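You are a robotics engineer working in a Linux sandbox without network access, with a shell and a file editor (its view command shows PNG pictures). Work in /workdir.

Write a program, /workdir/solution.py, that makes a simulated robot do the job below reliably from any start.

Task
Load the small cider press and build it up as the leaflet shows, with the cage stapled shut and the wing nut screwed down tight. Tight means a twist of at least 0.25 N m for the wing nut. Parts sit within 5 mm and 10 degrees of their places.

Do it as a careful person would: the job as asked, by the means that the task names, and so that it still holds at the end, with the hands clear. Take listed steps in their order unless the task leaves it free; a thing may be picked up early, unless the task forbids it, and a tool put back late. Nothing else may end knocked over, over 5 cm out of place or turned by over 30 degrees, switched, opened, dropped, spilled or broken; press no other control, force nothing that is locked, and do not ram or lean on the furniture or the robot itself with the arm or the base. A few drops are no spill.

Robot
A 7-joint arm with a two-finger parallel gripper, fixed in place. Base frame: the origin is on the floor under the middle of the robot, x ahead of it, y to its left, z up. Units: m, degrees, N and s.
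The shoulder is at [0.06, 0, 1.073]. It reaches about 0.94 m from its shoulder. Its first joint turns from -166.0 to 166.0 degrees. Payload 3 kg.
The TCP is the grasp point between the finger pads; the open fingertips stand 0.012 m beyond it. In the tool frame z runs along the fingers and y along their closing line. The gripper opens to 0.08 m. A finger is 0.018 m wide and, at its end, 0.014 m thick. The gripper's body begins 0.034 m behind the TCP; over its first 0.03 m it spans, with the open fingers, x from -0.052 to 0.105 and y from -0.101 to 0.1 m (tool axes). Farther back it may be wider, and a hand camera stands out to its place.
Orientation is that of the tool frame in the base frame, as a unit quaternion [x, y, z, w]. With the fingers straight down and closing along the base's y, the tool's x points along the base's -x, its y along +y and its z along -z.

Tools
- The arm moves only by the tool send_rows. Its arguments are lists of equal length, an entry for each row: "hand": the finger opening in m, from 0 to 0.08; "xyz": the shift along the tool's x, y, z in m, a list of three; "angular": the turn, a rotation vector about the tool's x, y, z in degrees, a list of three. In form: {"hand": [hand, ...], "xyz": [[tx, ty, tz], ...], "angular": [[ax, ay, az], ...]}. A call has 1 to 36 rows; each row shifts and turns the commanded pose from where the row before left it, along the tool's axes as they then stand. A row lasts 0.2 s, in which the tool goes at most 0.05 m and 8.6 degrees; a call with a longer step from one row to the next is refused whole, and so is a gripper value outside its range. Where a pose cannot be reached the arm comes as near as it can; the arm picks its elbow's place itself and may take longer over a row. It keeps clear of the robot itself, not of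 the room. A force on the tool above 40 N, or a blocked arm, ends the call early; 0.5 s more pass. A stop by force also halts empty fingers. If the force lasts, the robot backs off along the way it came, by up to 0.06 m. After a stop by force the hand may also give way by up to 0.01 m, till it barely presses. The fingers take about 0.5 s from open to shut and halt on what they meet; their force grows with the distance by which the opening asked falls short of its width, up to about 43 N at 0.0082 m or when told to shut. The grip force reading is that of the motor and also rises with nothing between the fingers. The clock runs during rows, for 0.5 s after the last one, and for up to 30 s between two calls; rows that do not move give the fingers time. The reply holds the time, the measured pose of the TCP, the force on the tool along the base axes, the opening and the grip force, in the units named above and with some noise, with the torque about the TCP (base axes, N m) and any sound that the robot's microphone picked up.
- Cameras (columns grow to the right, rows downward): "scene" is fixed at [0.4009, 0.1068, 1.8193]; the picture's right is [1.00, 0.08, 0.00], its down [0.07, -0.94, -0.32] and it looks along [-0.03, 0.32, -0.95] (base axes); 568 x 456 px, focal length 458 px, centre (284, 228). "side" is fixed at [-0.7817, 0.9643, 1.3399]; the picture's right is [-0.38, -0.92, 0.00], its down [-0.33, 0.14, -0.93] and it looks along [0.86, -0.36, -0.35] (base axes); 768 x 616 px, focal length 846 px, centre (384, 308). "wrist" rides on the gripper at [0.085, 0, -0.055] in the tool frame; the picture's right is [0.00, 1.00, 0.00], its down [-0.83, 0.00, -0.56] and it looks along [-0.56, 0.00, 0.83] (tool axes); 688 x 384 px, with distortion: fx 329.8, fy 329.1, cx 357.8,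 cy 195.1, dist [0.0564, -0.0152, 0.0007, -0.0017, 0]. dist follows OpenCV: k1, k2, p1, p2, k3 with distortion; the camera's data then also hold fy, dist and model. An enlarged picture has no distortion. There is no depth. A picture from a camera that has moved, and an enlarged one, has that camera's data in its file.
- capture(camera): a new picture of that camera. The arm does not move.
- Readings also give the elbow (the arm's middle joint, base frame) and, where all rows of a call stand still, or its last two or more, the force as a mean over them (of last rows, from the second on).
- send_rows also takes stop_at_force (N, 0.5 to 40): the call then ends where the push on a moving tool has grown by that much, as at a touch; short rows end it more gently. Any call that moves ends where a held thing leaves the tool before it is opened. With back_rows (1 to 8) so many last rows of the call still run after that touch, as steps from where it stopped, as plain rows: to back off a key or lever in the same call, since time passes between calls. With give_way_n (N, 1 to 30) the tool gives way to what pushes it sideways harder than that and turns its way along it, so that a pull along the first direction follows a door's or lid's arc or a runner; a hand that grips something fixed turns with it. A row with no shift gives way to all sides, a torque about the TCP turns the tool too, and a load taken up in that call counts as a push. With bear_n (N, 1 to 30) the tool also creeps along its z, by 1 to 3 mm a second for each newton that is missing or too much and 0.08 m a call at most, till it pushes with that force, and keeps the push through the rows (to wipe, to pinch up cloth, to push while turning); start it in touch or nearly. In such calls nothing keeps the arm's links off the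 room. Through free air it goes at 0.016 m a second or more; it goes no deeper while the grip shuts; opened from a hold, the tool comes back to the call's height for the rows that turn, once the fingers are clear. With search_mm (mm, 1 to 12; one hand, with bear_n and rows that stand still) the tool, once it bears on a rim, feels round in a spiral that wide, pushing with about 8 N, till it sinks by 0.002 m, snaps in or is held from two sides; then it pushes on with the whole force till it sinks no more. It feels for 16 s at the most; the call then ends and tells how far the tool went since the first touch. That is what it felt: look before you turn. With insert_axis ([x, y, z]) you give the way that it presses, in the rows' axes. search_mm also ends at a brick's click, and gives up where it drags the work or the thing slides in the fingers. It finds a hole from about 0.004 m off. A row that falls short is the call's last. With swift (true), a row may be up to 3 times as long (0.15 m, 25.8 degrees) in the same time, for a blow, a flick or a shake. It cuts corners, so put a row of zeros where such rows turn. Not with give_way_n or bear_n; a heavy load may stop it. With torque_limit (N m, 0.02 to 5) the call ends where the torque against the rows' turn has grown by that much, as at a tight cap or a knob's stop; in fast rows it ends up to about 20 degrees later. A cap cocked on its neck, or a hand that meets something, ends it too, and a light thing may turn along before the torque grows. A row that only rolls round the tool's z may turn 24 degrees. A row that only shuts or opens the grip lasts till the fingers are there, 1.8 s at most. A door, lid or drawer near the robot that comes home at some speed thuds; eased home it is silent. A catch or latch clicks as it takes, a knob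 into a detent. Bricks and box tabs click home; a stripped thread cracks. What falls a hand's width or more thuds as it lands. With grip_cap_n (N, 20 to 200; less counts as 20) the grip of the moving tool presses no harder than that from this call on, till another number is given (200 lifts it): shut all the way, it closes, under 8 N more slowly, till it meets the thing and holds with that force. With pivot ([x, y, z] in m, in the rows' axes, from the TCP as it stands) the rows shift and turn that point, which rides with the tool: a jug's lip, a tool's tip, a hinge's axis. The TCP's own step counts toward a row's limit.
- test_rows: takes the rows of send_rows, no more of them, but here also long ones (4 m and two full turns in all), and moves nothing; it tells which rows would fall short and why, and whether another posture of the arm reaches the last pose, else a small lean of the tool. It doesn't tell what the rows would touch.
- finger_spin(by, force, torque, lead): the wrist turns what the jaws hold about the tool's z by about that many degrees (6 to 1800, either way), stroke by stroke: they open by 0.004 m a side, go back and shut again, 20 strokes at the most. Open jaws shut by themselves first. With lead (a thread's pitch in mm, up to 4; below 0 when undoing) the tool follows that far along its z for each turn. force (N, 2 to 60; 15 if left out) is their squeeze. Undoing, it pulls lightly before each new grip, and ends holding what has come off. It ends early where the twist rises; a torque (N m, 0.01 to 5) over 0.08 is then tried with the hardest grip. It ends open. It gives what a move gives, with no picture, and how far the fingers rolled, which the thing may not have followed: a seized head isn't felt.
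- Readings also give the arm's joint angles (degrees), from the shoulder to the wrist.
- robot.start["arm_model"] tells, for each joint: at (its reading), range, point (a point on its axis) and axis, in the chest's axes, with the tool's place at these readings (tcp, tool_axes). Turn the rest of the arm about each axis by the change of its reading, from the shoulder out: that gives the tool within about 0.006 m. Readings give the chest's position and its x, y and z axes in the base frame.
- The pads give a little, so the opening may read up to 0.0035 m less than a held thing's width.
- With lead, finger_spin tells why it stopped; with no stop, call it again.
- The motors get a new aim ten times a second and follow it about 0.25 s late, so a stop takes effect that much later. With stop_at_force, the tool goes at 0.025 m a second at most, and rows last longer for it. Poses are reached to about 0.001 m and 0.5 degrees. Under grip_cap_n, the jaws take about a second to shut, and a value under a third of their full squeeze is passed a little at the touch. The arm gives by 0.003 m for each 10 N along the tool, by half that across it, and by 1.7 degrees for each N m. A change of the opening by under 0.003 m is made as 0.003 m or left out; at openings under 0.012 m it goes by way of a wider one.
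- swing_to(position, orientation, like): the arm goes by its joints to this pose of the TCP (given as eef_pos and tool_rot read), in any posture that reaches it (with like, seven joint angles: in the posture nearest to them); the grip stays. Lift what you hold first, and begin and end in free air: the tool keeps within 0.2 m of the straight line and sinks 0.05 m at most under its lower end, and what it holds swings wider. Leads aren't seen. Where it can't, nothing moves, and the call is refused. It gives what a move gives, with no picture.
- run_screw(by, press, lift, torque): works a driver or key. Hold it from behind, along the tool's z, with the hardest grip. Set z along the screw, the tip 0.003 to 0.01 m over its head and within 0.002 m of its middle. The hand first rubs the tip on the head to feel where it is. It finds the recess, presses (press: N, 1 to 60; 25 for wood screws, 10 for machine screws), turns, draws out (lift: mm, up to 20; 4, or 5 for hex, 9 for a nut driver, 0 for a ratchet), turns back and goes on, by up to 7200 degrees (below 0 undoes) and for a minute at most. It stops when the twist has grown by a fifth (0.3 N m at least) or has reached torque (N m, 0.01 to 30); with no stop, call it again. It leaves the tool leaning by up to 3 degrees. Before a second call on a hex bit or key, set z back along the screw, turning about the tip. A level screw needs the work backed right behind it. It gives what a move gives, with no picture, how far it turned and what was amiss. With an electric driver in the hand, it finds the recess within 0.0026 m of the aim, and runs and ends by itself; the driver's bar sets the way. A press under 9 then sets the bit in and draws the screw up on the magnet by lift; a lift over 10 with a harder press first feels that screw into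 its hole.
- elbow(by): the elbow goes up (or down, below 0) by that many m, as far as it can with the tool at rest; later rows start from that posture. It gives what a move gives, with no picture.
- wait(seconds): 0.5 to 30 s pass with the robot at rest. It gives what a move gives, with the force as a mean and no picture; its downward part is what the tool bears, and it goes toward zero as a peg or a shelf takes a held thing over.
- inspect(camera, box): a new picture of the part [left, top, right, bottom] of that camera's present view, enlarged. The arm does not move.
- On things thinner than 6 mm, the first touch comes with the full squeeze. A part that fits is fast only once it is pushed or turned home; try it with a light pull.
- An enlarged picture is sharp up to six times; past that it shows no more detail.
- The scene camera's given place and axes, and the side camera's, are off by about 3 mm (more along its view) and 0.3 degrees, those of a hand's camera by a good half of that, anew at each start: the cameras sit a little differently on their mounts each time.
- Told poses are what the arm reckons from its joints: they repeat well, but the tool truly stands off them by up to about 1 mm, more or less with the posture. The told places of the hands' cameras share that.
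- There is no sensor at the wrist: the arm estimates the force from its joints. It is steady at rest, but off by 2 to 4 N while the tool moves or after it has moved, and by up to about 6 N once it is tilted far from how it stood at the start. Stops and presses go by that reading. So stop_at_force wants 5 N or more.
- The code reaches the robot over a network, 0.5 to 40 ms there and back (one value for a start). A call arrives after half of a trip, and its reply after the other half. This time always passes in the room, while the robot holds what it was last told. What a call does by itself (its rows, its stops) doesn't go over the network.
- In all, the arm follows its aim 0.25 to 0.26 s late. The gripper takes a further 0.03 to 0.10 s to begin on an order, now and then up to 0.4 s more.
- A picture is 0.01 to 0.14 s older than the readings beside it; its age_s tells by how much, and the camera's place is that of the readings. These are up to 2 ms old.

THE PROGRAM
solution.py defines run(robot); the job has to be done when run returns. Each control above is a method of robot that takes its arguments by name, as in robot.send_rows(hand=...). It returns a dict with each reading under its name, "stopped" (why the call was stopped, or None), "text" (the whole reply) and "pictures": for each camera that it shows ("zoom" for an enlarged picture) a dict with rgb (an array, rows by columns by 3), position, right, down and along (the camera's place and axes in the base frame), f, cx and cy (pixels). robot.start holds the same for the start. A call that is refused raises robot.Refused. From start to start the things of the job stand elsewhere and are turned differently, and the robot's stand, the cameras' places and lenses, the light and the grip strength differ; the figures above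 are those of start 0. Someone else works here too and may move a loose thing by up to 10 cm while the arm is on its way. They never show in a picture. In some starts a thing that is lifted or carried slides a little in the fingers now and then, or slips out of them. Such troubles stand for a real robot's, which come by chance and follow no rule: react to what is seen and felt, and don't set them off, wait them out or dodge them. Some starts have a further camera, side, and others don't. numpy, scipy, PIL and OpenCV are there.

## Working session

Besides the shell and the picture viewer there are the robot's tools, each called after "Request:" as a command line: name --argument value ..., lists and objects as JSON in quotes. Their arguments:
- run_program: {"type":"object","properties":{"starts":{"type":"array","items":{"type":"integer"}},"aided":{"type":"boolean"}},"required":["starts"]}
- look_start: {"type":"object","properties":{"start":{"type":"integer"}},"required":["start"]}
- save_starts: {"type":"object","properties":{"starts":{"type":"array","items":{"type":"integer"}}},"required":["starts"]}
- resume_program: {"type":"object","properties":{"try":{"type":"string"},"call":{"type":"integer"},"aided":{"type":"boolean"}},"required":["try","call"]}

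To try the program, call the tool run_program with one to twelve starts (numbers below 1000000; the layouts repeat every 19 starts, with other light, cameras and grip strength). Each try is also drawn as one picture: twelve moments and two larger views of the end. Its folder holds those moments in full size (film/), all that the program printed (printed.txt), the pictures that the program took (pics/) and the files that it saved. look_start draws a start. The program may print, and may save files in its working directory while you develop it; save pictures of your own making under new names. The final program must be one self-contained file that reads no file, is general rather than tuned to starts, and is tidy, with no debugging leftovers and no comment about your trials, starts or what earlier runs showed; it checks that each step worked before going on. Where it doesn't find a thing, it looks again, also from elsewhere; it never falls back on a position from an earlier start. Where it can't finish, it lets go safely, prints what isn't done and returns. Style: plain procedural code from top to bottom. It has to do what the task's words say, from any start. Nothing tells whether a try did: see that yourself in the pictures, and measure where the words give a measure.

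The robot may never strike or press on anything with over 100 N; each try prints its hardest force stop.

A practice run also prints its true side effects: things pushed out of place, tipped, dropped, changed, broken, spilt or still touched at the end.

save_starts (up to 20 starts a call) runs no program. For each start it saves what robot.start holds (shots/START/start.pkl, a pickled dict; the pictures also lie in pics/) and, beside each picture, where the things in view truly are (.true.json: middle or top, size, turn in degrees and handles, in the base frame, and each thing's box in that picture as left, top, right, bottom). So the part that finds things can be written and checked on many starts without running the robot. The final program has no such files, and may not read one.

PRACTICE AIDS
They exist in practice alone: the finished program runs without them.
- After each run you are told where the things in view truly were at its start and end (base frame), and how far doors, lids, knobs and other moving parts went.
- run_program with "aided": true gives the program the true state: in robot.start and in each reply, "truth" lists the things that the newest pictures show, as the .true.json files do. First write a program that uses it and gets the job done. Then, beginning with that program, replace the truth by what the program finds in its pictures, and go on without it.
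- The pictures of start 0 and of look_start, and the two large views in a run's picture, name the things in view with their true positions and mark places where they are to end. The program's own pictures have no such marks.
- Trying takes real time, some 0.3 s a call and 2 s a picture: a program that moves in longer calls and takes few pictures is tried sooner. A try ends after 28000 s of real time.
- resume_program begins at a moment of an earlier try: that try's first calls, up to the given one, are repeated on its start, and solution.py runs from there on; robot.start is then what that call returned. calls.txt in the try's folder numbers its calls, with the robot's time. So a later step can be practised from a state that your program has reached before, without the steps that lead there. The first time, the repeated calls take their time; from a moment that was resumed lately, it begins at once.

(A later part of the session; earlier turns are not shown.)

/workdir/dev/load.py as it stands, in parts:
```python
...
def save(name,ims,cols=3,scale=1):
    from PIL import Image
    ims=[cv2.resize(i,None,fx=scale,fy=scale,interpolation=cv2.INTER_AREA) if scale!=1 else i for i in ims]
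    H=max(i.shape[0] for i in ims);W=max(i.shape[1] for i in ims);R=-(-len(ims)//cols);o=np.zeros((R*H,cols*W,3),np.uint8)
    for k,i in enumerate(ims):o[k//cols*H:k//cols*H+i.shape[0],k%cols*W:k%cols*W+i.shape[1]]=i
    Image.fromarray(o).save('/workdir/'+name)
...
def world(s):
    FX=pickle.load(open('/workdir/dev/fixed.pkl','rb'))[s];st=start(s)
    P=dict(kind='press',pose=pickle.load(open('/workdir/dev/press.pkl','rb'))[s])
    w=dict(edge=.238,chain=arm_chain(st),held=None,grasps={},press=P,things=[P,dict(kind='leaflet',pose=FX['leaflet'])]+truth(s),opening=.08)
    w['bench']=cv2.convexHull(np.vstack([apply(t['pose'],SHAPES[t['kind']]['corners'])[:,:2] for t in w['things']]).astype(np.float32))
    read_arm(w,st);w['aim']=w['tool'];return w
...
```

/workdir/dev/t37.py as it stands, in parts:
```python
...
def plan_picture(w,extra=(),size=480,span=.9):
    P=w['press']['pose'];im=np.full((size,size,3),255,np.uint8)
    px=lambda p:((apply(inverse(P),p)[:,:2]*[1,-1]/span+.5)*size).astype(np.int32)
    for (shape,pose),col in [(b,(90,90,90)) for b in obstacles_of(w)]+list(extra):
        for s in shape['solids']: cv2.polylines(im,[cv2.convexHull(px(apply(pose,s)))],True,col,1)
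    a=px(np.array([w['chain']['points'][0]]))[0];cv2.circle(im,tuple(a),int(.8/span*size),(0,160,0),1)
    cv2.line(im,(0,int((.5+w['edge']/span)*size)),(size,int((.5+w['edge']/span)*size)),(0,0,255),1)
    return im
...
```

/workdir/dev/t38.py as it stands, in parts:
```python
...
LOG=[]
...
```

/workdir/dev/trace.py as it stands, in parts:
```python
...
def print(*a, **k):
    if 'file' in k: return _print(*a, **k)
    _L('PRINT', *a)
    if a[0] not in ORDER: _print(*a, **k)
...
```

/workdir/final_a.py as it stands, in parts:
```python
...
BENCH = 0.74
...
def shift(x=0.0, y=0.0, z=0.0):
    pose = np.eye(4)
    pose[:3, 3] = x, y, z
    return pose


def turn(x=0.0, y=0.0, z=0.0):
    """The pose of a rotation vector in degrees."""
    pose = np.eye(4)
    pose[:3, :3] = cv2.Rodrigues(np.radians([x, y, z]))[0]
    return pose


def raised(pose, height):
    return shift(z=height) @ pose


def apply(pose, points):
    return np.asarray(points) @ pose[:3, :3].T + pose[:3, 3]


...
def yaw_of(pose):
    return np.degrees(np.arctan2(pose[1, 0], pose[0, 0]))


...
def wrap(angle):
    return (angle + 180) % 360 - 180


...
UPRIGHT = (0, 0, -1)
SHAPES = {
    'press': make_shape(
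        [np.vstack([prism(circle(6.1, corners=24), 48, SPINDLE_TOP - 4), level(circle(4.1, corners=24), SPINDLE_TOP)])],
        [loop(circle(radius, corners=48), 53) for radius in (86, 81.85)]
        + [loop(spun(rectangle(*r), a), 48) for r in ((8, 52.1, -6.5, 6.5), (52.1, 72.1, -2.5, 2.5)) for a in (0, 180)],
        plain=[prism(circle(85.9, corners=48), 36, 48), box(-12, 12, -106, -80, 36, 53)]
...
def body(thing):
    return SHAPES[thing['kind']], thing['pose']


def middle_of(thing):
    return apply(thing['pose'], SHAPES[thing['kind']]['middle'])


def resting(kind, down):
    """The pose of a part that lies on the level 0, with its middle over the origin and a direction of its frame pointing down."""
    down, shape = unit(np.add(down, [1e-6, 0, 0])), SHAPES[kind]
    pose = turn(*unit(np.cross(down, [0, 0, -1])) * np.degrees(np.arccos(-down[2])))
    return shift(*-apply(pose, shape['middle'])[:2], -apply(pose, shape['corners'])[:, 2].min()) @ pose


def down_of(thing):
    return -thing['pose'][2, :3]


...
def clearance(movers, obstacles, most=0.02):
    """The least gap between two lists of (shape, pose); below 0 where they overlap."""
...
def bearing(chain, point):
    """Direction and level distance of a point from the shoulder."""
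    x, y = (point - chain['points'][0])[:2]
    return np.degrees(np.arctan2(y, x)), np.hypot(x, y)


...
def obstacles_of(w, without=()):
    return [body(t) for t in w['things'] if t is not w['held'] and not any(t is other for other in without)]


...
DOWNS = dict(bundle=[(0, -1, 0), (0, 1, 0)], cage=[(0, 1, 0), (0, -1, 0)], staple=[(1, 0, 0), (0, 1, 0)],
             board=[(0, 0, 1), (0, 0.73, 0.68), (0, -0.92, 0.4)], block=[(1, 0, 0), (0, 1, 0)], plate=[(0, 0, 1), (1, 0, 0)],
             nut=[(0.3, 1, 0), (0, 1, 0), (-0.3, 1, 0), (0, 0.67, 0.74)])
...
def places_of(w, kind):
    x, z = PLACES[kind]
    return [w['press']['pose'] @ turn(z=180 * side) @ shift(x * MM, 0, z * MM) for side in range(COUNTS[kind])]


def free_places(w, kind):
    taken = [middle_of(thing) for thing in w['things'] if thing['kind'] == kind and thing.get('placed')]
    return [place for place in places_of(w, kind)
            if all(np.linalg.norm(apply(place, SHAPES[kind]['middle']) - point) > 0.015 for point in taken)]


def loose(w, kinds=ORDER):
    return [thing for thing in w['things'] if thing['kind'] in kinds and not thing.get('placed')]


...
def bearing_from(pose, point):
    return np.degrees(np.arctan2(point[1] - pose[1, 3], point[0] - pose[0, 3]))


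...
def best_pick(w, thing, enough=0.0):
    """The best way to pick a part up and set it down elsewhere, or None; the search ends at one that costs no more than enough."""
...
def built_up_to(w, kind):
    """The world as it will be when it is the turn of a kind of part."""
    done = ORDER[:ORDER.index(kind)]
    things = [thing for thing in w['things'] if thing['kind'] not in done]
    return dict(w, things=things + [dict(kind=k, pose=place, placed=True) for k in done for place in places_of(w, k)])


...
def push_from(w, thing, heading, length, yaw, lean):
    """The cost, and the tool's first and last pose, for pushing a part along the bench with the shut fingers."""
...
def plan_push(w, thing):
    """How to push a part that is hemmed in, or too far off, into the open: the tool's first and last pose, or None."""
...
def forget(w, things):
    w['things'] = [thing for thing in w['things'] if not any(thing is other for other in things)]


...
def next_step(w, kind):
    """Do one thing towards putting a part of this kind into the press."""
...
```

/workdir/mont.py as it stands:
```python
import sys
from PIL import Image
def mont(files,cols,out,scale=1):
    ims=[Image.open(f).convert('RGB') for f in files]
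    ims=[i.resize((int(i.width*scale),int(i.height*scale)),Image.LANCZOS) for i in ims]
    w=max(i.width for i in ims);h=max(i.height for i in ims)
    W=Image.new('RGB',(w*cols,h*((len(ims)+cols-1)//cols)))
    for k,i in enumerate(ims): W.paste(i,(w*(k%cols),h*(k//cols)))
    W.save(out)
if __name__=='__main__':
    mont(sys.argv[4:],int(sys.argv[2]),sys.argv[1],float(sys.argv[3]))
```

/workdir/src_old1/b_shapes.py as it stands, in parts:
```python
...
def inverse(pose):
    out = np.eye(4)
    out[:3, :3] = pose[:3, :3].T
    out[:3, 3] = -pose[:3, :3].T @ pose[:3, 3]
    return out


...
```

View /workdir/a.png

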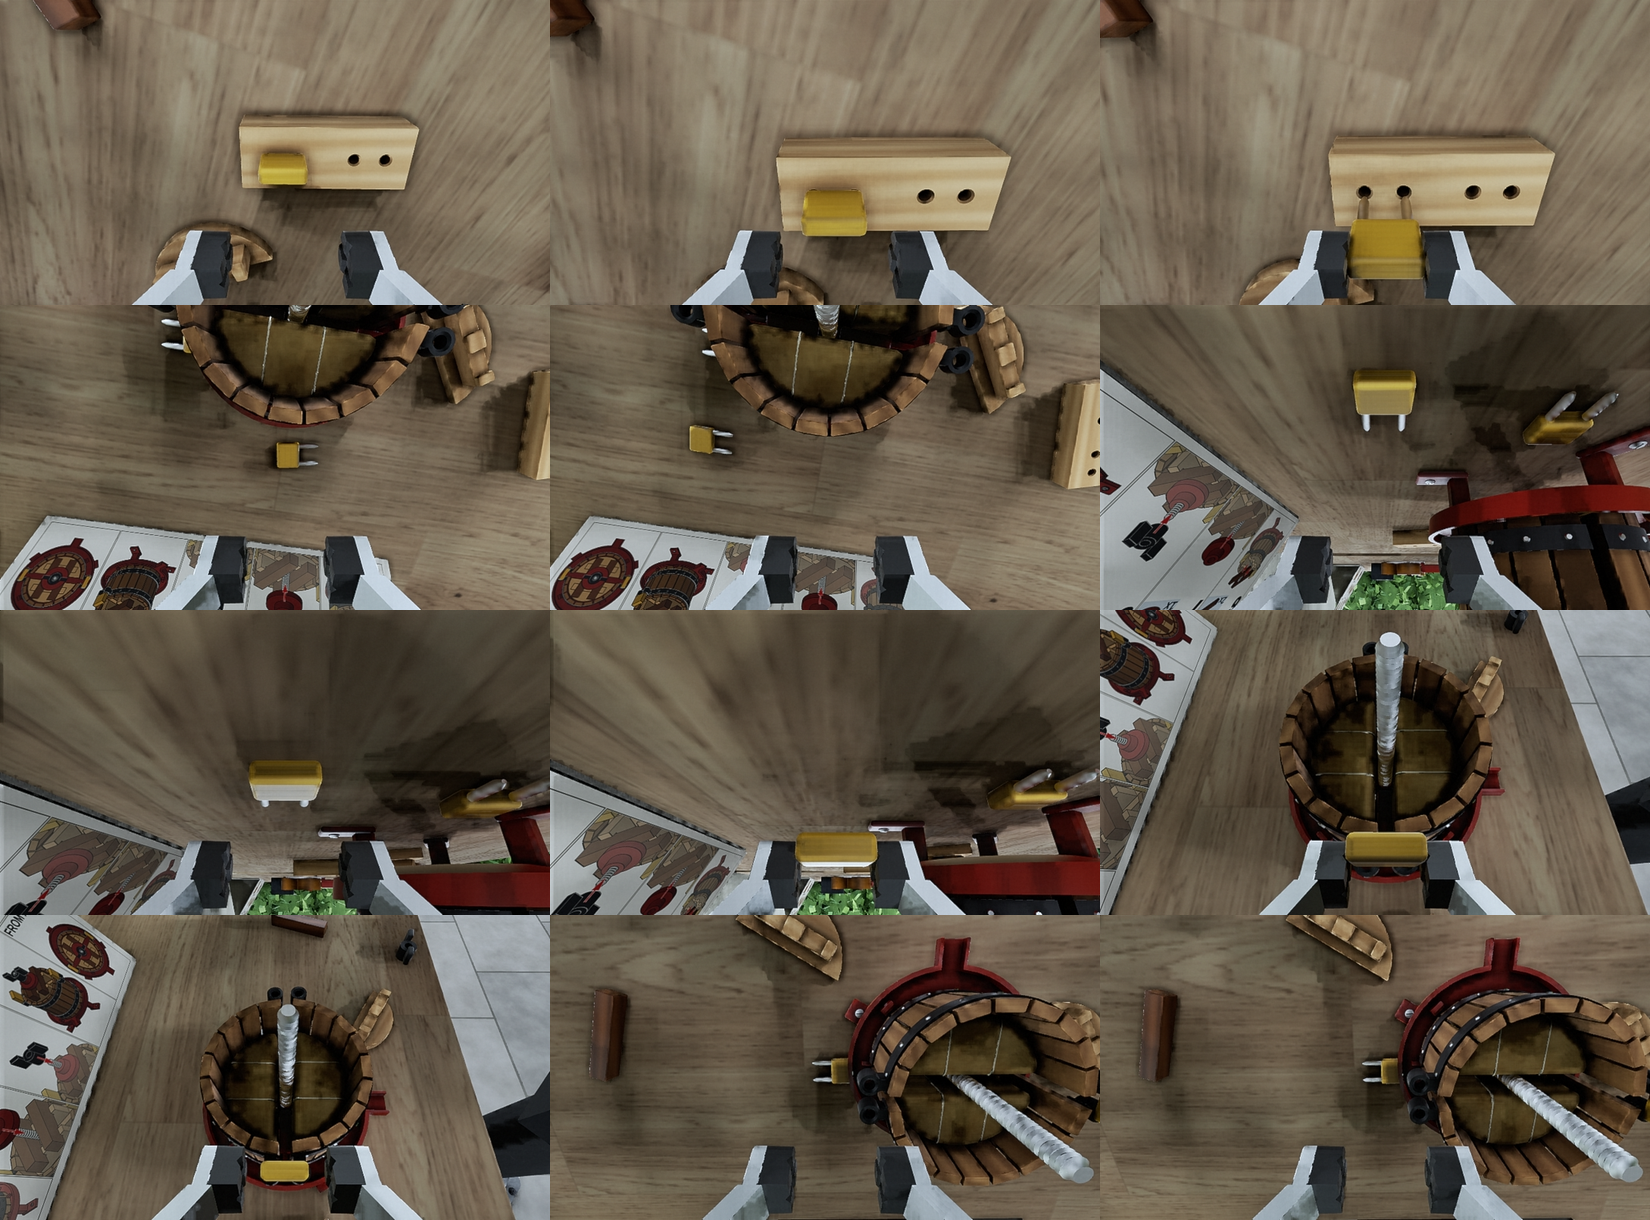

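```bash
cd /workdir && P=runs/054_start89/pics; ls $P | grep png | tail -24 | head -13 | tr '\n' ' '; python3 mont.py a.png 3 0.7 $(ls $P/*.png | tail -21 | head -9); sed -n 100,125p runs/054_start89/calls.txt | tr '\n' ';'; sed -n 150,249p src/b_shapes.py
```

```text
108_zoom.png 120_zoom.png 122_zoom.png 127_zoom.png 131_zoom.png 139_zoom.png 143_zoom.png 145_zoom.png 152_zoom.png 161_zoom.png 163_zoom.png 167_zoom.png 169_zoom.png 100 158.4 s inspect;101 161.1 s send_rows;102 161.1 s inspect;103 163.1 s send_rows;104 164.0 s send_rows;105 165.9 s send_rows;106 165.9 s inspect;107 170.9 s send_rows;108 171.8 s swing_to;109 172.7 s swing_to;110 172.7 s inspect;111 175.5 s send_rows;112 177.2 s send_rows;113 178.3 s send_rows;114 179.6 s send_rows;115 181.1 s send_rows;116 182.2 s send_rows;117 182.2 s inspect;118 185.3 s send_rows;119 186.2 s send_rows;120 186.3 s inspect;121 188.9 s send_rows;122 189.0 s inspect;123 190.8 s send_rows;124 191.8 s send_rows;125 192.7 s send_rows;    'press': make_shape(
        [np.vstack([prism(circle(6.1, corners=24), 48, SPINDLE_TOP - 4), level(circle(4.1, corners=24), SPINDLE_TOP)])],
        [loop(circle(radius, corners=48), 53) for radius in (86, 81.85)]
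        + [loop(spun(rectangle(*r), a), 48) for r in ((8, 52.1, -6.5, 6.5), (52.1, 72.1, -2.5, 2.5)) for a in (0, 180)],
        plain=[prism(circle(85.9, corners=48), 36, 48), box(-12, 12, -106, -80, 36, 53)]
        + [prism(spun(rectangle(81, 84.3, -17, 17), a), 48, 52.9) for a in np.arange(0, 360, 22.5)]
        + [np.vstack([level(spun(rectangle(66, 96, -10, 10), a), 0), level(spun(rectangle(66, 78, -10, 10), a), 36)]) for a in (-30, 90, 210)]),
    'leaflet': make_shape([np.array([[x, y, z] for x in (-209, 209) for y, z in ((0, 0), (0, 4), (135, 270), (190, 0))], float)],
                          step=4),
    'bundle': make_shape(
        [np.vstack([bundle_layer(*layer) for layer in ((5, 0), (1.5, 1.5), (0, 5), (0, 57), (1.5, 60.5), (5, 62))])],
        [level(np.array([[x, 12], [x, 47]]), 62) for x in (-18, 18)], crease=60),
    'cage': make_shape(
        [prism(spun(np.array([[-8.9, 57], [8.9, 57], [9.7, 64.3], [-9.7, 64.3]]), a), 0, 92) for a in SLAT_ANGLES]
        + [prism(circle(7.2, x, EYE_Y, 20), 72.3, EYE_TOP) for x in (-EYE_X, EYE_X)],
        [loop(circle(3.6, x, EYE_Y, 16), EYE_TOP) for x in (-EYE_X, EYE_X)],
        [level(half_moon(65.5, 5), z) for z in (11.5, 24.5, 72.5)]),
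    'staple': make_shape(
        [rounded(-5, 5, -14, 14, 0, 24, 2.5)]
        + [np.vstack([prism(circle(2.4, 0, y, 12), 4 - LEG_LENGTH, 0), level(circle(0.7, 0, y, 12), -LEG_LENGTH)])
           for y in (-EYE_Y, EYE_Y)], step=0.8, crease=60),
    'holder': make_shape([box(-22, 22, -55, 55, 0, 26)]),
    'board': make_shape(
        [prism(half_moon(55, 7), 0, 12), box(-39, 39, 18, 32, 12, 32)]
        + [box(x0, x1, 18, 32, 32, 36.5) for x0, x1 in ((-39, -30.3), (-8, 8), (30.3, 39))]),
    'block': make_shape([box(-9, 9, -48, 48, 0, 20)]),
    'plate': make_shape([prism(circle(28), 0, 8), prism(circle(14), 8, 21)], [loop(circle(6.7), 21)], step=1),
    'nut': make_shape([prism(circle(13), 0, 20), rounded(11, 29, -4, 4, 7.5, 30, 3), rounded(-29, -11, -4, 4, 7.5, 30, 3)],
                      [loop(circle(6.3), 20)], step=1, crease=60),
}

# The gripper in the tool frame: body, the box and the camera on it, and the last link. A finger is given at no opening.
HAND = make_shape([
    np.vstack([box(-15.5, 15.5, -92, 92, -35, -34), box(-18, 18, -101, 101, -102, -42), prism(circle(32, corners=12), -110, -92)]),
    box(-52, -29, -16, 16, -81, -44),
    np.array([[x, y, z] for x, z in ((95, -48), (109, -67), (89, -84), (74, -65)) for y in (-14, 14)], float),
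    np.array([[x, y, z] for x, z in ((30, -92), (32, -101), (82, -79), (78, -69)) for y in (-6, 6)], float),
    prism(circle(45, corners=12), -220, -110), prism(spun(rectangle(0, 94, -30, 30), -45), -148, -110)], step=3)
FINGER = make_shape([
    np.vstack([box(-9, 9, 0, 14.5, -5.5, 9.7), box(-6.7, 6.7, 0, 14.5, 0, 12)]),
    np.vstack([box(-9, 9, 7, 14.5, -6, -5.5), box(-10.3, 10.3, 10, 25.5, -34, -22)])])


def fingers(tool, opening):
    return [(FINGER, tool @ turn(z=angle) @ shift(y=opening / 2)) for angle in (0, 180)]


def gripper(tool, opening):
    return [(HAND, tool)] + fingers(tool, opening)


def body(thing):
    return SHAPES[thing['kind']], thing['pose']


def middle_of(thing):
    return apply(thing['pose'], SHAPES[thing['kind']]['middle'])


def resting(kind, down):
    """The pose of a part that lies on the level 0, with its middle over the origin and a direction of its frame pointing down."""
    down, shape = unit(np.add(down, [1e-6, 0, 0])), SHAPES[kind]
    pose = turn(*unit(np.cross(down, [0, 0, -1])) * np.degrees(np.arccos(-down[2])))
    return shift(*-apply(pose, shape['middle'])[:2], -apply(pose, shape['corners'])[:, 2].min()) @ pose


def down_of(thing):
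    return -thing['pose'][2, :3]


def fallen(thing):
    return bool(tilt_of(thing['pose']) > 20)


def gap_to_points(shape, points, most):
    """Distance of the nearest point from a shape, in the shape's frame; never more than most."""
    near = points[((points > shape['low'] - most) & (points < shape['high'] + most)).all(1)]
    if not len(near):
        return most
    heights = near @ shape['planes'][:, :3].T + shape['planes'][:, 3]
    return min(most, np.maximum.reduceat(heights, shape['first'], axis=1).min())


def clearance(movers, obstacles, most=0.02):
    """The least gap between two lists of (shape, pose); below 0 where they overlap."""
    for shape, pose in movers:
        centre = apply(pose, shape['middle'])
        for other, other_pose in obstacles:
            reach = max(most, 0.001)
            if np.linalg.norm(centre - apply(other_pose, other['middle'])) < shape['radius'] + other['radius'] + reach:
                relative = inverse(other_pose) @ pose
                most = min(most, gap_to_points(other, apply(relative, shape['probes']), reach),
                           gap_to_points(shape, apply(inverse(relative), other['probes']), reach))
    return most


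def lowest(bodies):
    """Height of the lowest corner above the bench."""
    return min(apply(pose, shape['corners'])[:, 2].min() for shape, pose in bodies) - BENCH
```

View /workdir/a.png

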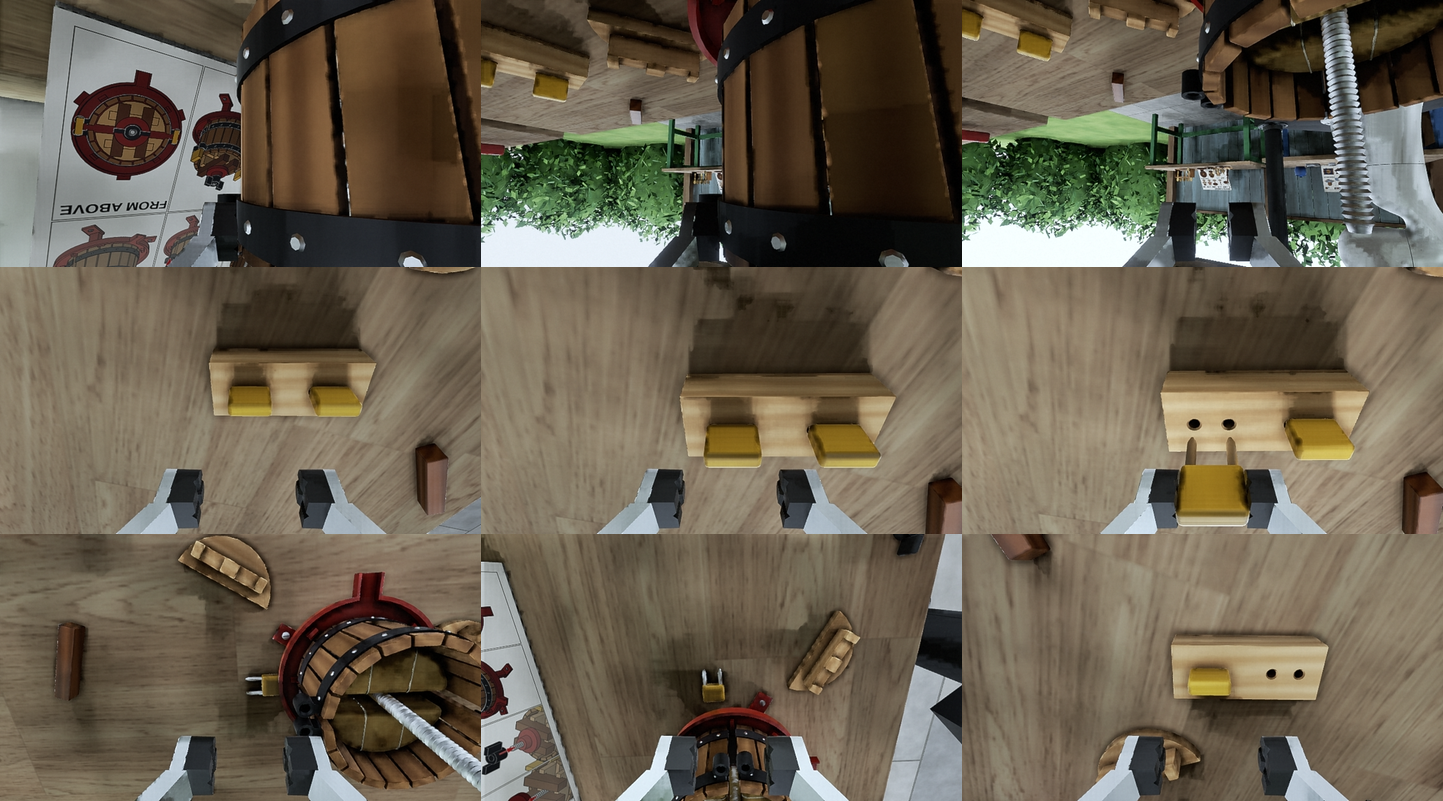

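```bash
cd /workdir; head -1 dev/t3[0-9].py dev/t4[0-9].py dev/x_*.py | grep -v '^$' | paste - - | cut -c1-200
```

```text
==> dev/t30.py <==	exec(open('/workdir/dev/t21.py').read().split("if __name__")[0])
==> dev/t31.py <==	exec(open('/workdir/dev/t21.py').read().split("if __name__")[0])
==> dev/t32.py <==	exec(open('/workdir/dev/load.py').read())
==> dev/t33.py <==	exec(open('/workdir/dev/load.py').read())
==> dev/t34.py <==	exec(open('/workdir/dev/load.py').read())
==> dev/t35.py <==	exec(open('/workdir/dev/t21.py').read().split("if __name__")[0])
==> dev/t36.py <==	exec(open('/workdir/dev/load.py').read())
==> dev/t37.py <==	exec(open('/workdir/dev/t21.py').read().split("if __name__")[0])
==> dev/t38.py <==	exec(open('/workdir/dev/t37.py').read().split("if __name__=='__main__':\n  ims")[0])
==> dev/t39.py <==	exec(open('/workdir/dev/load.py').read())
==> dev/t40.py <==	exec(open('/workdir/dev/load.py').read())
==> dev/t41.py <==	exec(open('/workdir/dev/load.py').read())
==> dev/t42.py <==	exec(open('/workdir/dev/load.py').read())
==> dev/t43.py <==	exec(open('/workdir/dev/load.py').read())
==> dev/t44.py <==	exec(open('/workdir/dev/load.py').read())
==> dev/t45.py <==	# survey on all saved first mosaics; lists what is missing/wrong and the weakest evidence
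==> dev/t46.py <==	# tones of blocks (and of other kinds, for confusion) in the saved first mosaics
==> dev/x_drop.py <==	==> dev/x_edge.py <==
==> dev/x_elbow.py <==	==> dev/x_nopress.py <==
==> dev/x_screw.py <==	==> dev/x_slip.py <==
==> dev/x_tip.py <==	==> dev/x_window.py <==
```

```bash
cd /workdir && export OMP_NUM_THREADS=1 OPENBLAS_NUM_THREADS=1 && cat > dev/t47.py <<'EOF'
# start 89: staple with its head under the tray's edge; why no push?
exec(open('/workdir/dev/load.py').read())
import time
np.set_printoptions(precision=3,suppress=True)
w=built_up_to(world(13),'staple')
st=loose(w,['staple']); forget(w,st[:1]); t=st[1]
P=w['press']['pose']; print(P[:3,3],yaw_of(P))
t['pose']=shift(.476,.405,BENCH)@turn(z=-44)@resting('staple',(1,0,0))
if np.linalg.norm(apply(t['pose'],[0,0,.02])[:2]-P[:2,3])>.1: t['pose']=shift(.476,.405,BENCH)@turn(z=136)@resting('staple',(1,0,0))
print(apply(inverse(P)@t['pose'],[[0,0,.024],[0,0,-.021]]))
t0=time.time(); print('pick',best_pick(w,t,1.5),time.time()-t0)
t0=time.time(); print('push',plan_push(w,t),time.time()-t0)
for heading in (45,225,30,60,210,240,0,270):
    out=[]
    for yaw,lean in product(range(0,360,30),(0,20,40,55,-20,-40)):
        c,_=push_from(w,t,heading,.04,yaw,lean)
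        if np.isfinite(c): out.append((yaw,lean,round(c,1)))
    print(heading,out)
EOF
python3 dev/t47.py
```

```text
[0.389 0.46  0.74 ] -45.0
[[0.078 0.023 0.005]
 [0.123 0.023 0.005]]
pick None 1.191377878189087
push None 22.80195164680481
45 []
225 []
30 []
60 []
210 []
240 []
0 []
270 []
```

```bash
cd /workdir && cat dev/t38.py; echo ------; sed -n 1,40p dev/t37.py; echo -----; sed -n 1,30p dev/t21.py; echo -----; cat dev/x_slip.py
```

```text
exec(open('/workdir/dev/t37.py').read().split("if __name__=='__main__':\n  ims")[0])
from multiprocessing import Pool
def case(n):
    rng=np.random.default_rng(n);w=world(n%19);kind=rng.choice([k for k in ORDER for _ in range(COUNTS[k])])
    w=built_up_to(w,kind);w.update(doubts=0,dropped=True);ts=loose(w,[kind]);i=rng.integers(len(ts));t=ts[i]
    if len(ts)>1: ts[1-i].update(pose=places_of(w,kind)[rng.integers(2)],placed=True)
    P=w['press']['pose'];a=middle_of(t)[:2];goal=apply(free_places(w,kind)[0],SHAPES[kind]['middle'])
    first=bearing_from(P,a);last=first if kind in('plate','nut') else bearing_from(P,goal);r0=np.linalg.norm(a-P[:2,3]);sh=SHAPES[kind]
    down=UPRIGHT if kind!='staple' and rng.random()<.35 else DOWNS[kind][rng.integers(len(DOWNS[kind]))]
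    while True:
        u=rng.random()**.8;p=P[:2,3]+(r0+u*(.1-r0))*turn(z=first+u*u*wrap(last-first))[:2,0]+rng.normal(0,.01+u*dict(bundle=.035,cage=.025).get(kind,.06),2)
        t['pose']=shift(*p,BENCH)@turn(z=rng.uniform(0,360))@resting(kind,down)
        if np.linalg.norm(p-P[:2,3])>.1 and clearance([(sh,raised(t['pose'],.001))],obstacles_of(w,[t]))>0 and apply(inverse(P),[*p,0])[1]>-.22:break
    return w,t,rng
LOG=[]
def shift_part(w,pick,spot=None):
    t=pick['thing'];g=pick['grasp']
    if spot is None: t.update(pose=free_places(w,t['kind'])[0],placed=True);LOG.append('in');return
    t['moves']=t.get('moves',0)+1;LOG.append('mv'+('' if t is w['it'] else ':'+t['kind']))
    t['pose']=spot@inverse(g['release'])@g['settled']
    if t['kind']=='bundle' and t['pose'][2,2]<-.9: t['pose']=t['pose']@shift(z=.062)@turn(y=180)
    t['pose']=raised(t['pose'],-lowest([body(t)]))
def travel(w,g): return True
def move(w,poses,*a,**k): w['aim']=poses[-1];return True
def rise(*a): return True
def set_fingers(*a,**k): pass
_plan=plan_push
def plan_push(w,t):
    p=_plan(w,t)
    if p is not None:
        d=(p[1]-p[0])[:3,3];d=d-.006*unit(d);c=shift(*middle_of(t));LOG.append('push%d'%(np.linalg.norm(d)*100+.5))
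        for k in range(30):
            s=1-k/29;q=shift(*d+s*w['rng'].normal(0,.1*np.linalg.norm(d),3)*[1,1,0])@c@turn(z=s*w['rng'].normal(0,25))@inverse(c)@t['pose']
            if clearance([(SHAPES[t['kind']],raised(q,.001))],obstacles_of(w,[t]))>0:break
        t['pose']=q
    return p
def one(n):
    w,t,rng=case(n);w.update(it=t,rng=rng);LOG.clear();t0=time.time();d=down_of(t).round(1);m=apply(inverse(w['press']['pose']),middle_of(t));r=bearing(w['chain'],middle_of(t))[1];first=t['pose']
    try:
        for _ in range(14):
            if t.get('placed'):break
            next_step(w,t['kind'])
    except RuntimeError as e: LOG.append('ERR')
    except Exception as e:
        import traceback;LOG.append('CRASH '+traceback.format_exc()[-300:])
    ok=bool(t.get('placed'))
    if not ok: save('mc/%d.png'%n,[cv2.putText(plan_picture(w,[((SHAPES[t['kind']],first),(255,170,0)),(body(t),(255,0,0))],360),str(n),(5,20),0,.6,(0,0,0),1)],1)
    return ok,len(LOG),'%d %s %s at %s r %.2f %s %.0fs'%(n,t['kind'],d,(m[:2]*1000).round(),r,' '.join(LOG),time.time()-t0)
if __name__=='__main__':
    import os;os.makedirs('/workdir/mc',exist_ok=True)
    ns=range(*map(int,sys.argv[1].split(':'))) if ':' in sys.argv[1] else list(map(int,sys.argv[1:]))
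    R=Pool(os.cpu_count()).map(one,ns,1)
    print('ok',sum(r[0] for r in R),'of',len(R),'steps',np.bincount([r[1] for r in R if r[0]]))
    for r in R:
        if not r[0] or r[1]>5 or len(R)<30: print('ok  ' if r[0] else 'FAIL',r[2])
    bad=[n for n,r in zip(ns,R) if not r[0]][:16]
    if bad: save('a.png',[cv2.imread('/workdir/mc/%d.png'%n)[...,::-1] for n in bad],4)
------
exec(open('/workdir/dev/t21.py').read().split("if __name__")[0])
def plan_picture(w,extra=(),size=480,span=.9):
    P=w['press']['pose'];im=np.full((size,size,3),255,np.uint8)
    px=lambda p:((apply(inverse(P),p)[:,:2]*[1,-1]/span+.5)*size).astype(np.int32)
    for (shape,pose),col in [(b,(90,90,90)) for b in obstacles_of(w)]+list(extra):
        for s in shape['solids']: cv2.polylines(im,[cv2.convexHull(px(apply(pose,s)))],True,col,1)
    a=px(np.array([w['chain']['points'][0]]))[0];cv2.circle(im,tuple(a),int(.8/span*size),(0,160,0),1)
    cv2.line(im,(0,int((.5+w['edge']/span)*size)),(size,int((.5+w['edge']/span)*size)),(0,0,255),1)
    return im
if __name__=='__main__':
  ims=[]
  for arg in sys.argv[1:]:
    run,n,kind=arg.split(':');w=wload(run,int(n));extra=[]
    for t in loose(w,[kind]):
        if fallen(t):
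            p=best_pick(w,t,1.5);q=plan_push(w,t);print(arg,down_of(t),'r',bearing(w['chain'],middle_of(t))[1],'pick',p and p['cost'],'push',q is not None,len(grasps_of(w,t)))
            extra+=[(body(t),(255,0,0))]+[(b,(0,0,255)) for T in (q or []) for b in fingers(T,0)]+([(b,(0,160,160)) for b in gripper(tool_for(p),p['opening'])] if p else [])
    ims.append(plan_picture(w,extra))
  save('a.png',ims,3)
-----
exec(open('/workdir/dev/load.py').read())
import time
np.set_printoptions(precision=2,suppress=True,linewidth=200)
def wload(run,n):
    w=pickle.load(open(sorted(glob.glob(f'/workdir/runs/{run}*/w{n:03d}.pkl'),key=len)[0],'rb'));w['grasps']={};w.setdefault('edge',.238);return w
if __name__=='__main__':
    w=wload(sys.argv[1],int(sys.argv[2]));kind=sys.argv[3]
    for t in loose(w,[kind]):
        print(t['pose'],t.get('lost'),'down',down_of(t))
        t0=time.time();p=plan_direct(w,[t],free_places(w,kind));print('direct',p and (p['cost'],p['grasp']['lean']),time.time()-t0)
        t0=time.time();p=best_pick(w,t,1.5);print('pick',p and (p['cost'],p['grasp']['lean'],p['grasp']['down'],p['grasp']['later'],p['grasp']['pose'][:3,3]/MM),time.time()-t0)
        if p:
            t0=time.time();s=spot_on_bench(w,t,p['grasp']);print('spot',s,time.time()-t0)
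            later=built_up_to(w,kind)
            rest=resting(kind,p['grasp']['down'])
            print([(round(c,1),g['lean'],g['pose'][:3,3]/MM) for c,g in best_placings(later,dict(kind=kind,pose=rest),free_places(w,kind))])
-----


# ---- development: let parts fall on the way, at a random row
_slip = dict(rng=None, armed=False)
_SLIP_P, _SLIP_KINDS = globals().get('SLIP_P', 0.5), globals().get('SLIP_KINDS', ORDER)
_travel0, _send0, _pick0 = travel, send, pick_up
def pick_up(w, pick):
    if _slip['rng'] is None: _slip['rng'] = np.random.default_rng(int(abs(w['mount_error']['wrist'][0, 3]) * 1e9))
    ok = _pick0(w, pick); t = pick['thing']
    _slip['armed'] = ok and not t.get('tried') and t['kind'] in _SLIP_KINDS and _slip['rng'].random() < _SLIP_P
    if ok: t['tried'] = True
    return ok
def travel(w, goal):
    _slip['in'] = True
    try: return _travel0(w, goal)
    finally: _slip['in'] = False
def send(w, poses, opening=None, **k):
    if not (_slip['armed'] and _slip.get('in') and w['held'] and len(poses) > 4): return _send0(w, poses, opening, **k)
    _slip['armed'] = False; n = int(_slip['rng'].integers(1, len(poses) - 1)); t = w['held']
    if not _send0(w, poses[:n], opening, **k): return False
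    m = apply(w['tool'] @ t['in_hand'], SHAPES[t['kind']]['middle'])
    _L('LAB drop', t['kind'], 'row', n, 'of', len(poses), 'from press %.0f' % (np.linalg.norm((m - w['press']['pose'][:3, 3])[:2]) / MM), 'height %.0f' % (lowest(carried(w, w['tool'])[3:]) / MM))
    _send0(w, poses[n:n + 1] * 2, min(.08, w['width'] + .014)); _send0(w, [w['aim']], 0)
    w['stopped'] = 'the held thing left the tool' if w['width'] < .004 else None
    return not w['stopped'] and _send0(w, poses[n + 1:], opening, **k)
def screw_down(w, nut):
    nut['placed'] = True; _L('LAB nut on spindle')
```

```bash
cd /workdir && export OMP_NUM_THREADS=1 OPENBLAS_NUM_THREADS=1 && cat > dev/t48.py <<'EOF'
# Monte Carlo of the recovery planner for parts that land close to the press
_src=open('/workdir/dev/t38.py').read()
exec(_src.split("if __name__=='__main__':\n    import os")[0])
import os
KINDS=os.environ.get('KINDS','cage staple staple staple board board block block plate nut').split()
def case(n):
    rng=np.random.default_rng(n);w=world(n%19);kind=str(rng.choice(KINDS))
    w=built_up_to(w,kind);w.update(doubts=3,dropped=True);ts=loose(w,[kind]);i=rng.integers(len(ts));t=ts[i]
    if len(ts)>1: ts[1-i].update(pose=places_of(w,kind)[rng.integers(2)],placed=True)
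    P=w['press']['pose'];a=middle_of(t)[:2];goal=apply(free_places(w,kind)[0],SHAPES[kind]['middle'])
    first=bearing_from(P,a);last=first if kind in('plate','nut') else bearing_from(P,goal);sh=SHAPES[kind]
    down=UPRIGHT if kind!='staple' and rng.random()<.35 else DOWNS[kind][rng.integers(len(DOWNS[kind]))]
    while True:
        p=P[:2,3]+rng.uniform(.085,.15)*turn(z=first+rng.random()**.5*wrap(last-first)+rng.normal(0,20))[:2,0]
        t['pose']=shift(*p,BENCH)@turn(z=rng.uniform(0,360))@resting(kind,down)
        if clearance([(sh,raised(t['pose'],.001))],obstacles_of(w,[t]))>0:break
    return w,t,rng
def one(n):
    w,t,rng=case(n);w.update(it=t,rng=rng);LOG.clear();t0=time.time();d=down_of(t).round(1);m=apply(inverse(w['press']['pose']),middle_of(t));r=bearing(w['chain'],middle_of(t))[1];first=t['pose']
    try:
        for _ in range(10):
            if t.get('placed'):break
            next_step(w,t['kind'])
    except RuntimeError as e: LOG.append('ERR')
    except Exception as e:
        import traceback;LOG.append('CRASH '+traceback.format_exc()[-300:])
    ok=bool(t.get('placed'))
    if not ok: save('mc/%d.png'%n,[cv2.putText(plan_picture(w,[((SHAPES[t['kind']],first),(255,170,0)),(body(t),(255,0,0))],300,.5),str(n),(5,20),0,.6,(0,0,0),1)],1)
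    return ok,len(LOG),'%d %s %s at %s d %.0f r %.2f %s %.0fs'%(n,t['kind'],d,(m[:2]*1000).round(),np.hypot(*m[:2])*1000,r,' '.join(LOG),time.time()-t0),t['kind']
if __name__=='__main__':
    ns=range(*map(int,sys.argv[1].split(':'))) if ':' in sys.argv[1] else list(map(int,sys.argv[1:]))
    R=Pool(2).map(one,ns,1)
    print('ok',sum(r[0] for r in R),'of',len(R),'steps',np.bincount([r[1] for r in R if r[0]]),{k:'%d/%d'%(sum(r[0] for r in R if r[3]==k),sum(r[3]==k for r in R)) for k in set(KINDS)})
    for r in R:
        if not r[0] or r[1]>5 or len(R)<30: print('ok  ' if r[0] else 'FAIL',r[2])
    bad=[n for n,r in zip(ns,R) if not r[0]][:24]
    if bad: save('a.png',[cv2.imread('/workdir/mc/%d.png'%n)[...,::-1] for n in bad],6)
EOF
time timeout 570 python3 dev/t48.py 0:60
```

```text
ok 47 of 60 steps [ 0 15 27  4  1] {'plate': '6/9', 'cage': '5/7', 'block': '12/13', 'staple': '10/13', 'board': '10/11', 'nut': '4/7'}
FAIL 0 plate [ 0. -0. -1.] at [86. 15.] d 88 r 0.63 ERR 37s
FAIL 12 block [ 0. -0. -1.] at [ 13. -96.] d 97 r 0.52 ERR 33s
FAIL 15 nut [-0.3  1.  -0. ] at [100.  39.] d 107 r 0.55 push4 ERR 53s
FAIL 20 plate [ 0. -0.  1.] at [ 42. -81.] d 91 r 0.48 ERR 17s
FAIL 26 plate [ 0. -0. -1.] at [78. 43.] d 89 r 0.65 ERR 38s
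FAIL 37 staple [ 0.  1. -0.] at [ 89. -13.] d 89 r 0.64 ERR 17s
FAIL 38 staple [ 1. -0. -0.] at [-95.  27.] d 98 r 0.70 ERR 11s
FAIL 39 nut [-0.3  1.  -0. ] at [ 69. -64.] d 94 r 0.49 ERR 15s
FAIL 40 board [ 0.  -0.9  0.4] at [  39. -114.] d 120 r 0.50 ERR 2s
FAIL 47 cage [ 0. -1. -0.] at [ 79. 124.] d 147 r 0.76 ERR 5s
FAIL 54 staple [ 0.  1. -0.] at [-90.  11.] d 90 r 0.68 ERR 19s
FAIL 55 nut [0.  0.7 0.7] at [98. 17.] d 99 r 0.68 ERR 19s
FAIL 57 cage [ 0.  1. -0.] at [116.  64.] d 133 r 0.68 ERR 15s
real	4m39.262s
user	8m52.495s
sys	0m0.422s
```

```bash
cd /workdir && for s in 91 92; do grep -v "send_rows$\|inspect$\|swing_to$" runs/054_start$s/calls.txt | head -20; cat runs/054_start$s/printed.txt | head -5; done
```

```text
The press is built up and the wing nut is tight.
The press is built up and the wing nut is tight.
```

View /workdir/a.png

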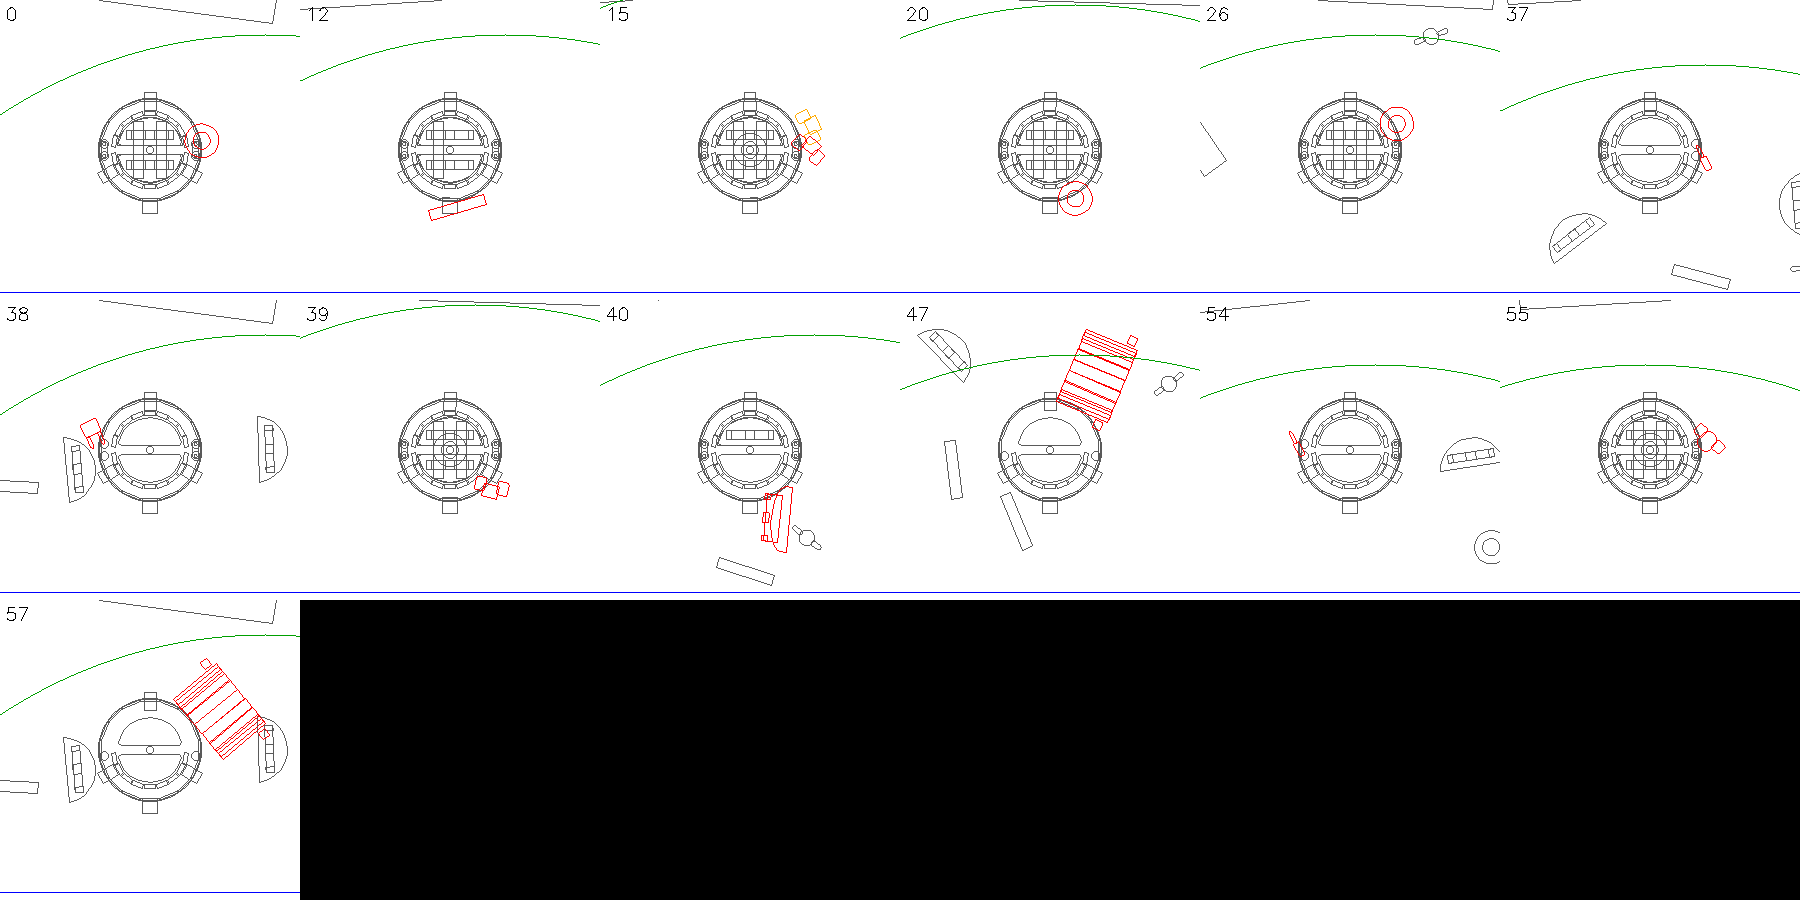

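```bash
cd /workdir && cat dev/resume.py; echo ----; cat dev/x_drop.py | cut -c1-240; ls -d runs/05[0-2]_* | tr '\n' ' '; cat lg.sh
```

```text
# ---- development: go on from a saved state
def _resume(robot):
    import base64, zlib
    w = _pk.loads(zlib.decompress(base64.b64decode(_STATE))); w.update(robot=robot, grasps={}, doubts=0, dropped=True); w.setdefault('edge', .238)
    for lens in w['lens'].values(): lens['rgb'] = np.zeros(lens['rgb'], np.uint8)
    try: RESUME_AT(w)
    except RuntimeError as trouble: print('Not done:', trouble)
    stand_clear(w)
RESUME_AT = lambda w: build(w)
_run = _resume
----


# ---- drop lab: topple parts on purpose and let the program right them
import os as _o
def _topple(w, kind, aim):
    aim = unit(np.array(aim, float)); h, a = np.linspace(-1, 1, 2000), 2.39996 * np.arange(2000)
    downs = np.c_[np.sqrt(1 - h ** 2)[:, None] * np.c_[np.cos(a), np.sin(a)], h]
    good = np.vstack([aim, downs]); gentle = kind == 'bundle'
    if gentle: good = downs[(downs @ downs[comes_to_rest(kind, downs) @ aim < 0.95].T).max(1) < np.cos(0.15)]
    options = []
    for thing in loose(w, [kind]):
        if fallen(thing): continue
        for g in grasps_of(w, thing):
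            d = [(apply(f, s['corners']) @ good.T).max(0) for s, f in [(SHAPES[kind], np.eye(4))] + gripper(g['pose'], min(.08, g["width"] + .012))]
            falls = np.max([d[0], d[1] + .01, d[2] + .003, d[3] + .003], axis=0) - d[0]; leans = np.degrees(np.arccos(good @ g['pose'][:3, 2]))
            c = np.where((leans < 85) & (falls < .07), falls / (.01 if gentle else .03) + (leans / (60 if gentle else 80)) ** 2 + (2 if gentle else 6) * np.linalg.norm(good - aim, axis=1), np.inf); i = c.argmin()
            if np.isfinite(c[i]): options.append((c[i] + g['cost'] / 2, thing, g, raised(resting(kind, good[i]), falls[i])))
    for c, thing, g, rel in sorted(options, key=lambda o: o[0])[:120:2]:
        pick = pick_option(w, thing, g)
        if not pick or pick['cost'] > 6: continue
        obs = obstacles_of(w, [thing]); best = (np.inf, None)
        for p in shifts_within(0.5, 0.03) + w['press']['pose'][:3, 3]:
            if 0.45 < bearing(w['chain'], p)[1] < 0.72 and cv2.pointPolygonTest(w['bench'], p[:2], True) > 0.01 and clearance([(SHAPES['plate'], shift(*p))], obs, .07) >= .055:
                for yaw in range(0, 360, 30):
                    spot = shift(*p) @ turn(z=yaw) @ rel; cc = np.linalg.norm(p - middle_of(thing)) * 2
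                    if cc < best[0]: best = min(best, (cc + max(tightness(w, spot @ g['pose'] @ shift(z=-b), g["width"] + .012, obs) for b in (0, .06)), spot), key=lambda b: b[0])
                if best[0] < 1.2: break
        if best[1] is None: continue
        if not pick_up(w, pick): return _topple(w, kind, aim) if not thing.get('lost') else None
        if not travel(w, raised(best[1], .02) @ inverse(thing['in_hand'])): _L('LAB no travel'); stand_clear(w); return None
        move(w, [best[1] @ inverse(thing['in_hand'])], .005, stop_at_force=8); let_go(w, True); thing.update(pose=best[1], lost=True); w['dropped'] = True
        return middle_of(thing)
def _truth(kind, at):
    name = dict(bundle='bundle', cage='cage half', board='board', block='press block', plate='plate', nut='nut', staple='cage staple')[kind]
    T = _S.get('truth') or []; T = T.get('things', T) if isinstance(T, dict) else T
    T = [t for t in T if name in t['name']]
    t = min(T, key=lambda t: np.linalg.norm(np.array(t['centre']) - at), default=None)
    return t and (t['centre'], t.get('foot_top_z'), t.get('yaw'))
def build(w):
    for kind, aim in LAB:
        _L('LAB topple', kind, aim); at = _topple(w, kind, aim)
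        if at is None: _L('LAB could not'); continue
        for step in range(4):
            if missing_kinds(w) or any(t.get('lost') for t in w['things']): look_round(w)
            thing = min(loose(w, [kind]), key=lambda t: np.linalg.norm(middle_of(t) - at) - fallen(t)); at = middle_of(thing)
            _L('LAB lies', kind, down_of(thing), at.round(3).tolist(), 'truth', _truth(kind, at))
            if not fallen(thing) or step == 3: break
            if not move_aside(w, thing): _L('LAB no way'); break
            at = middle_of(thing)
        print('lab', kind, aim, 'steps', step, 'fallen', fallen(thing))
runs/050_start57 runs/050_start58 runs/050_start59 runs/050_start60 runs/050_start61 runs/050_start62 runs/051_start63 runs/051_start64 runs/051_start65 runs/051_start66 runs/051_start67 runs/051_start68 runs/051_start69 runs/051_start70 runs/051_start71 runs/051_start72 runs/051_start73 runs/051_start74 runs/052_start75 runs/052_start76 runs/052_start77 runs/052_start78 runs/052_start79 runs/052_start80 runs/052_start81 runs/052_start82 runs/052_start83 runs/052_start84 runs/052_start85 runs/052_start86 #!/bin/sh
# lg.sh RUNDIR... : short log
for d in "$@"; do echo "# $d"; grep -v "  \. \| press v\|refit v[0-9]* [a-z]* 0\.[789]\|hold v[0-9]* True.* 0\.[789][0-9]* w\|the force on the tool changed by\|! elbow" /workdir/runs/$d/log.txt | sed 's/ aside \[0. 0. 0.\]//; s/ skew (0, 0)//; s/PRINT //; s/^\[\([0-9]*\) [0-9]*s\]/\1/; s/ t [0-9.]*$//' | cut -c1-${W:-150}; done
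```

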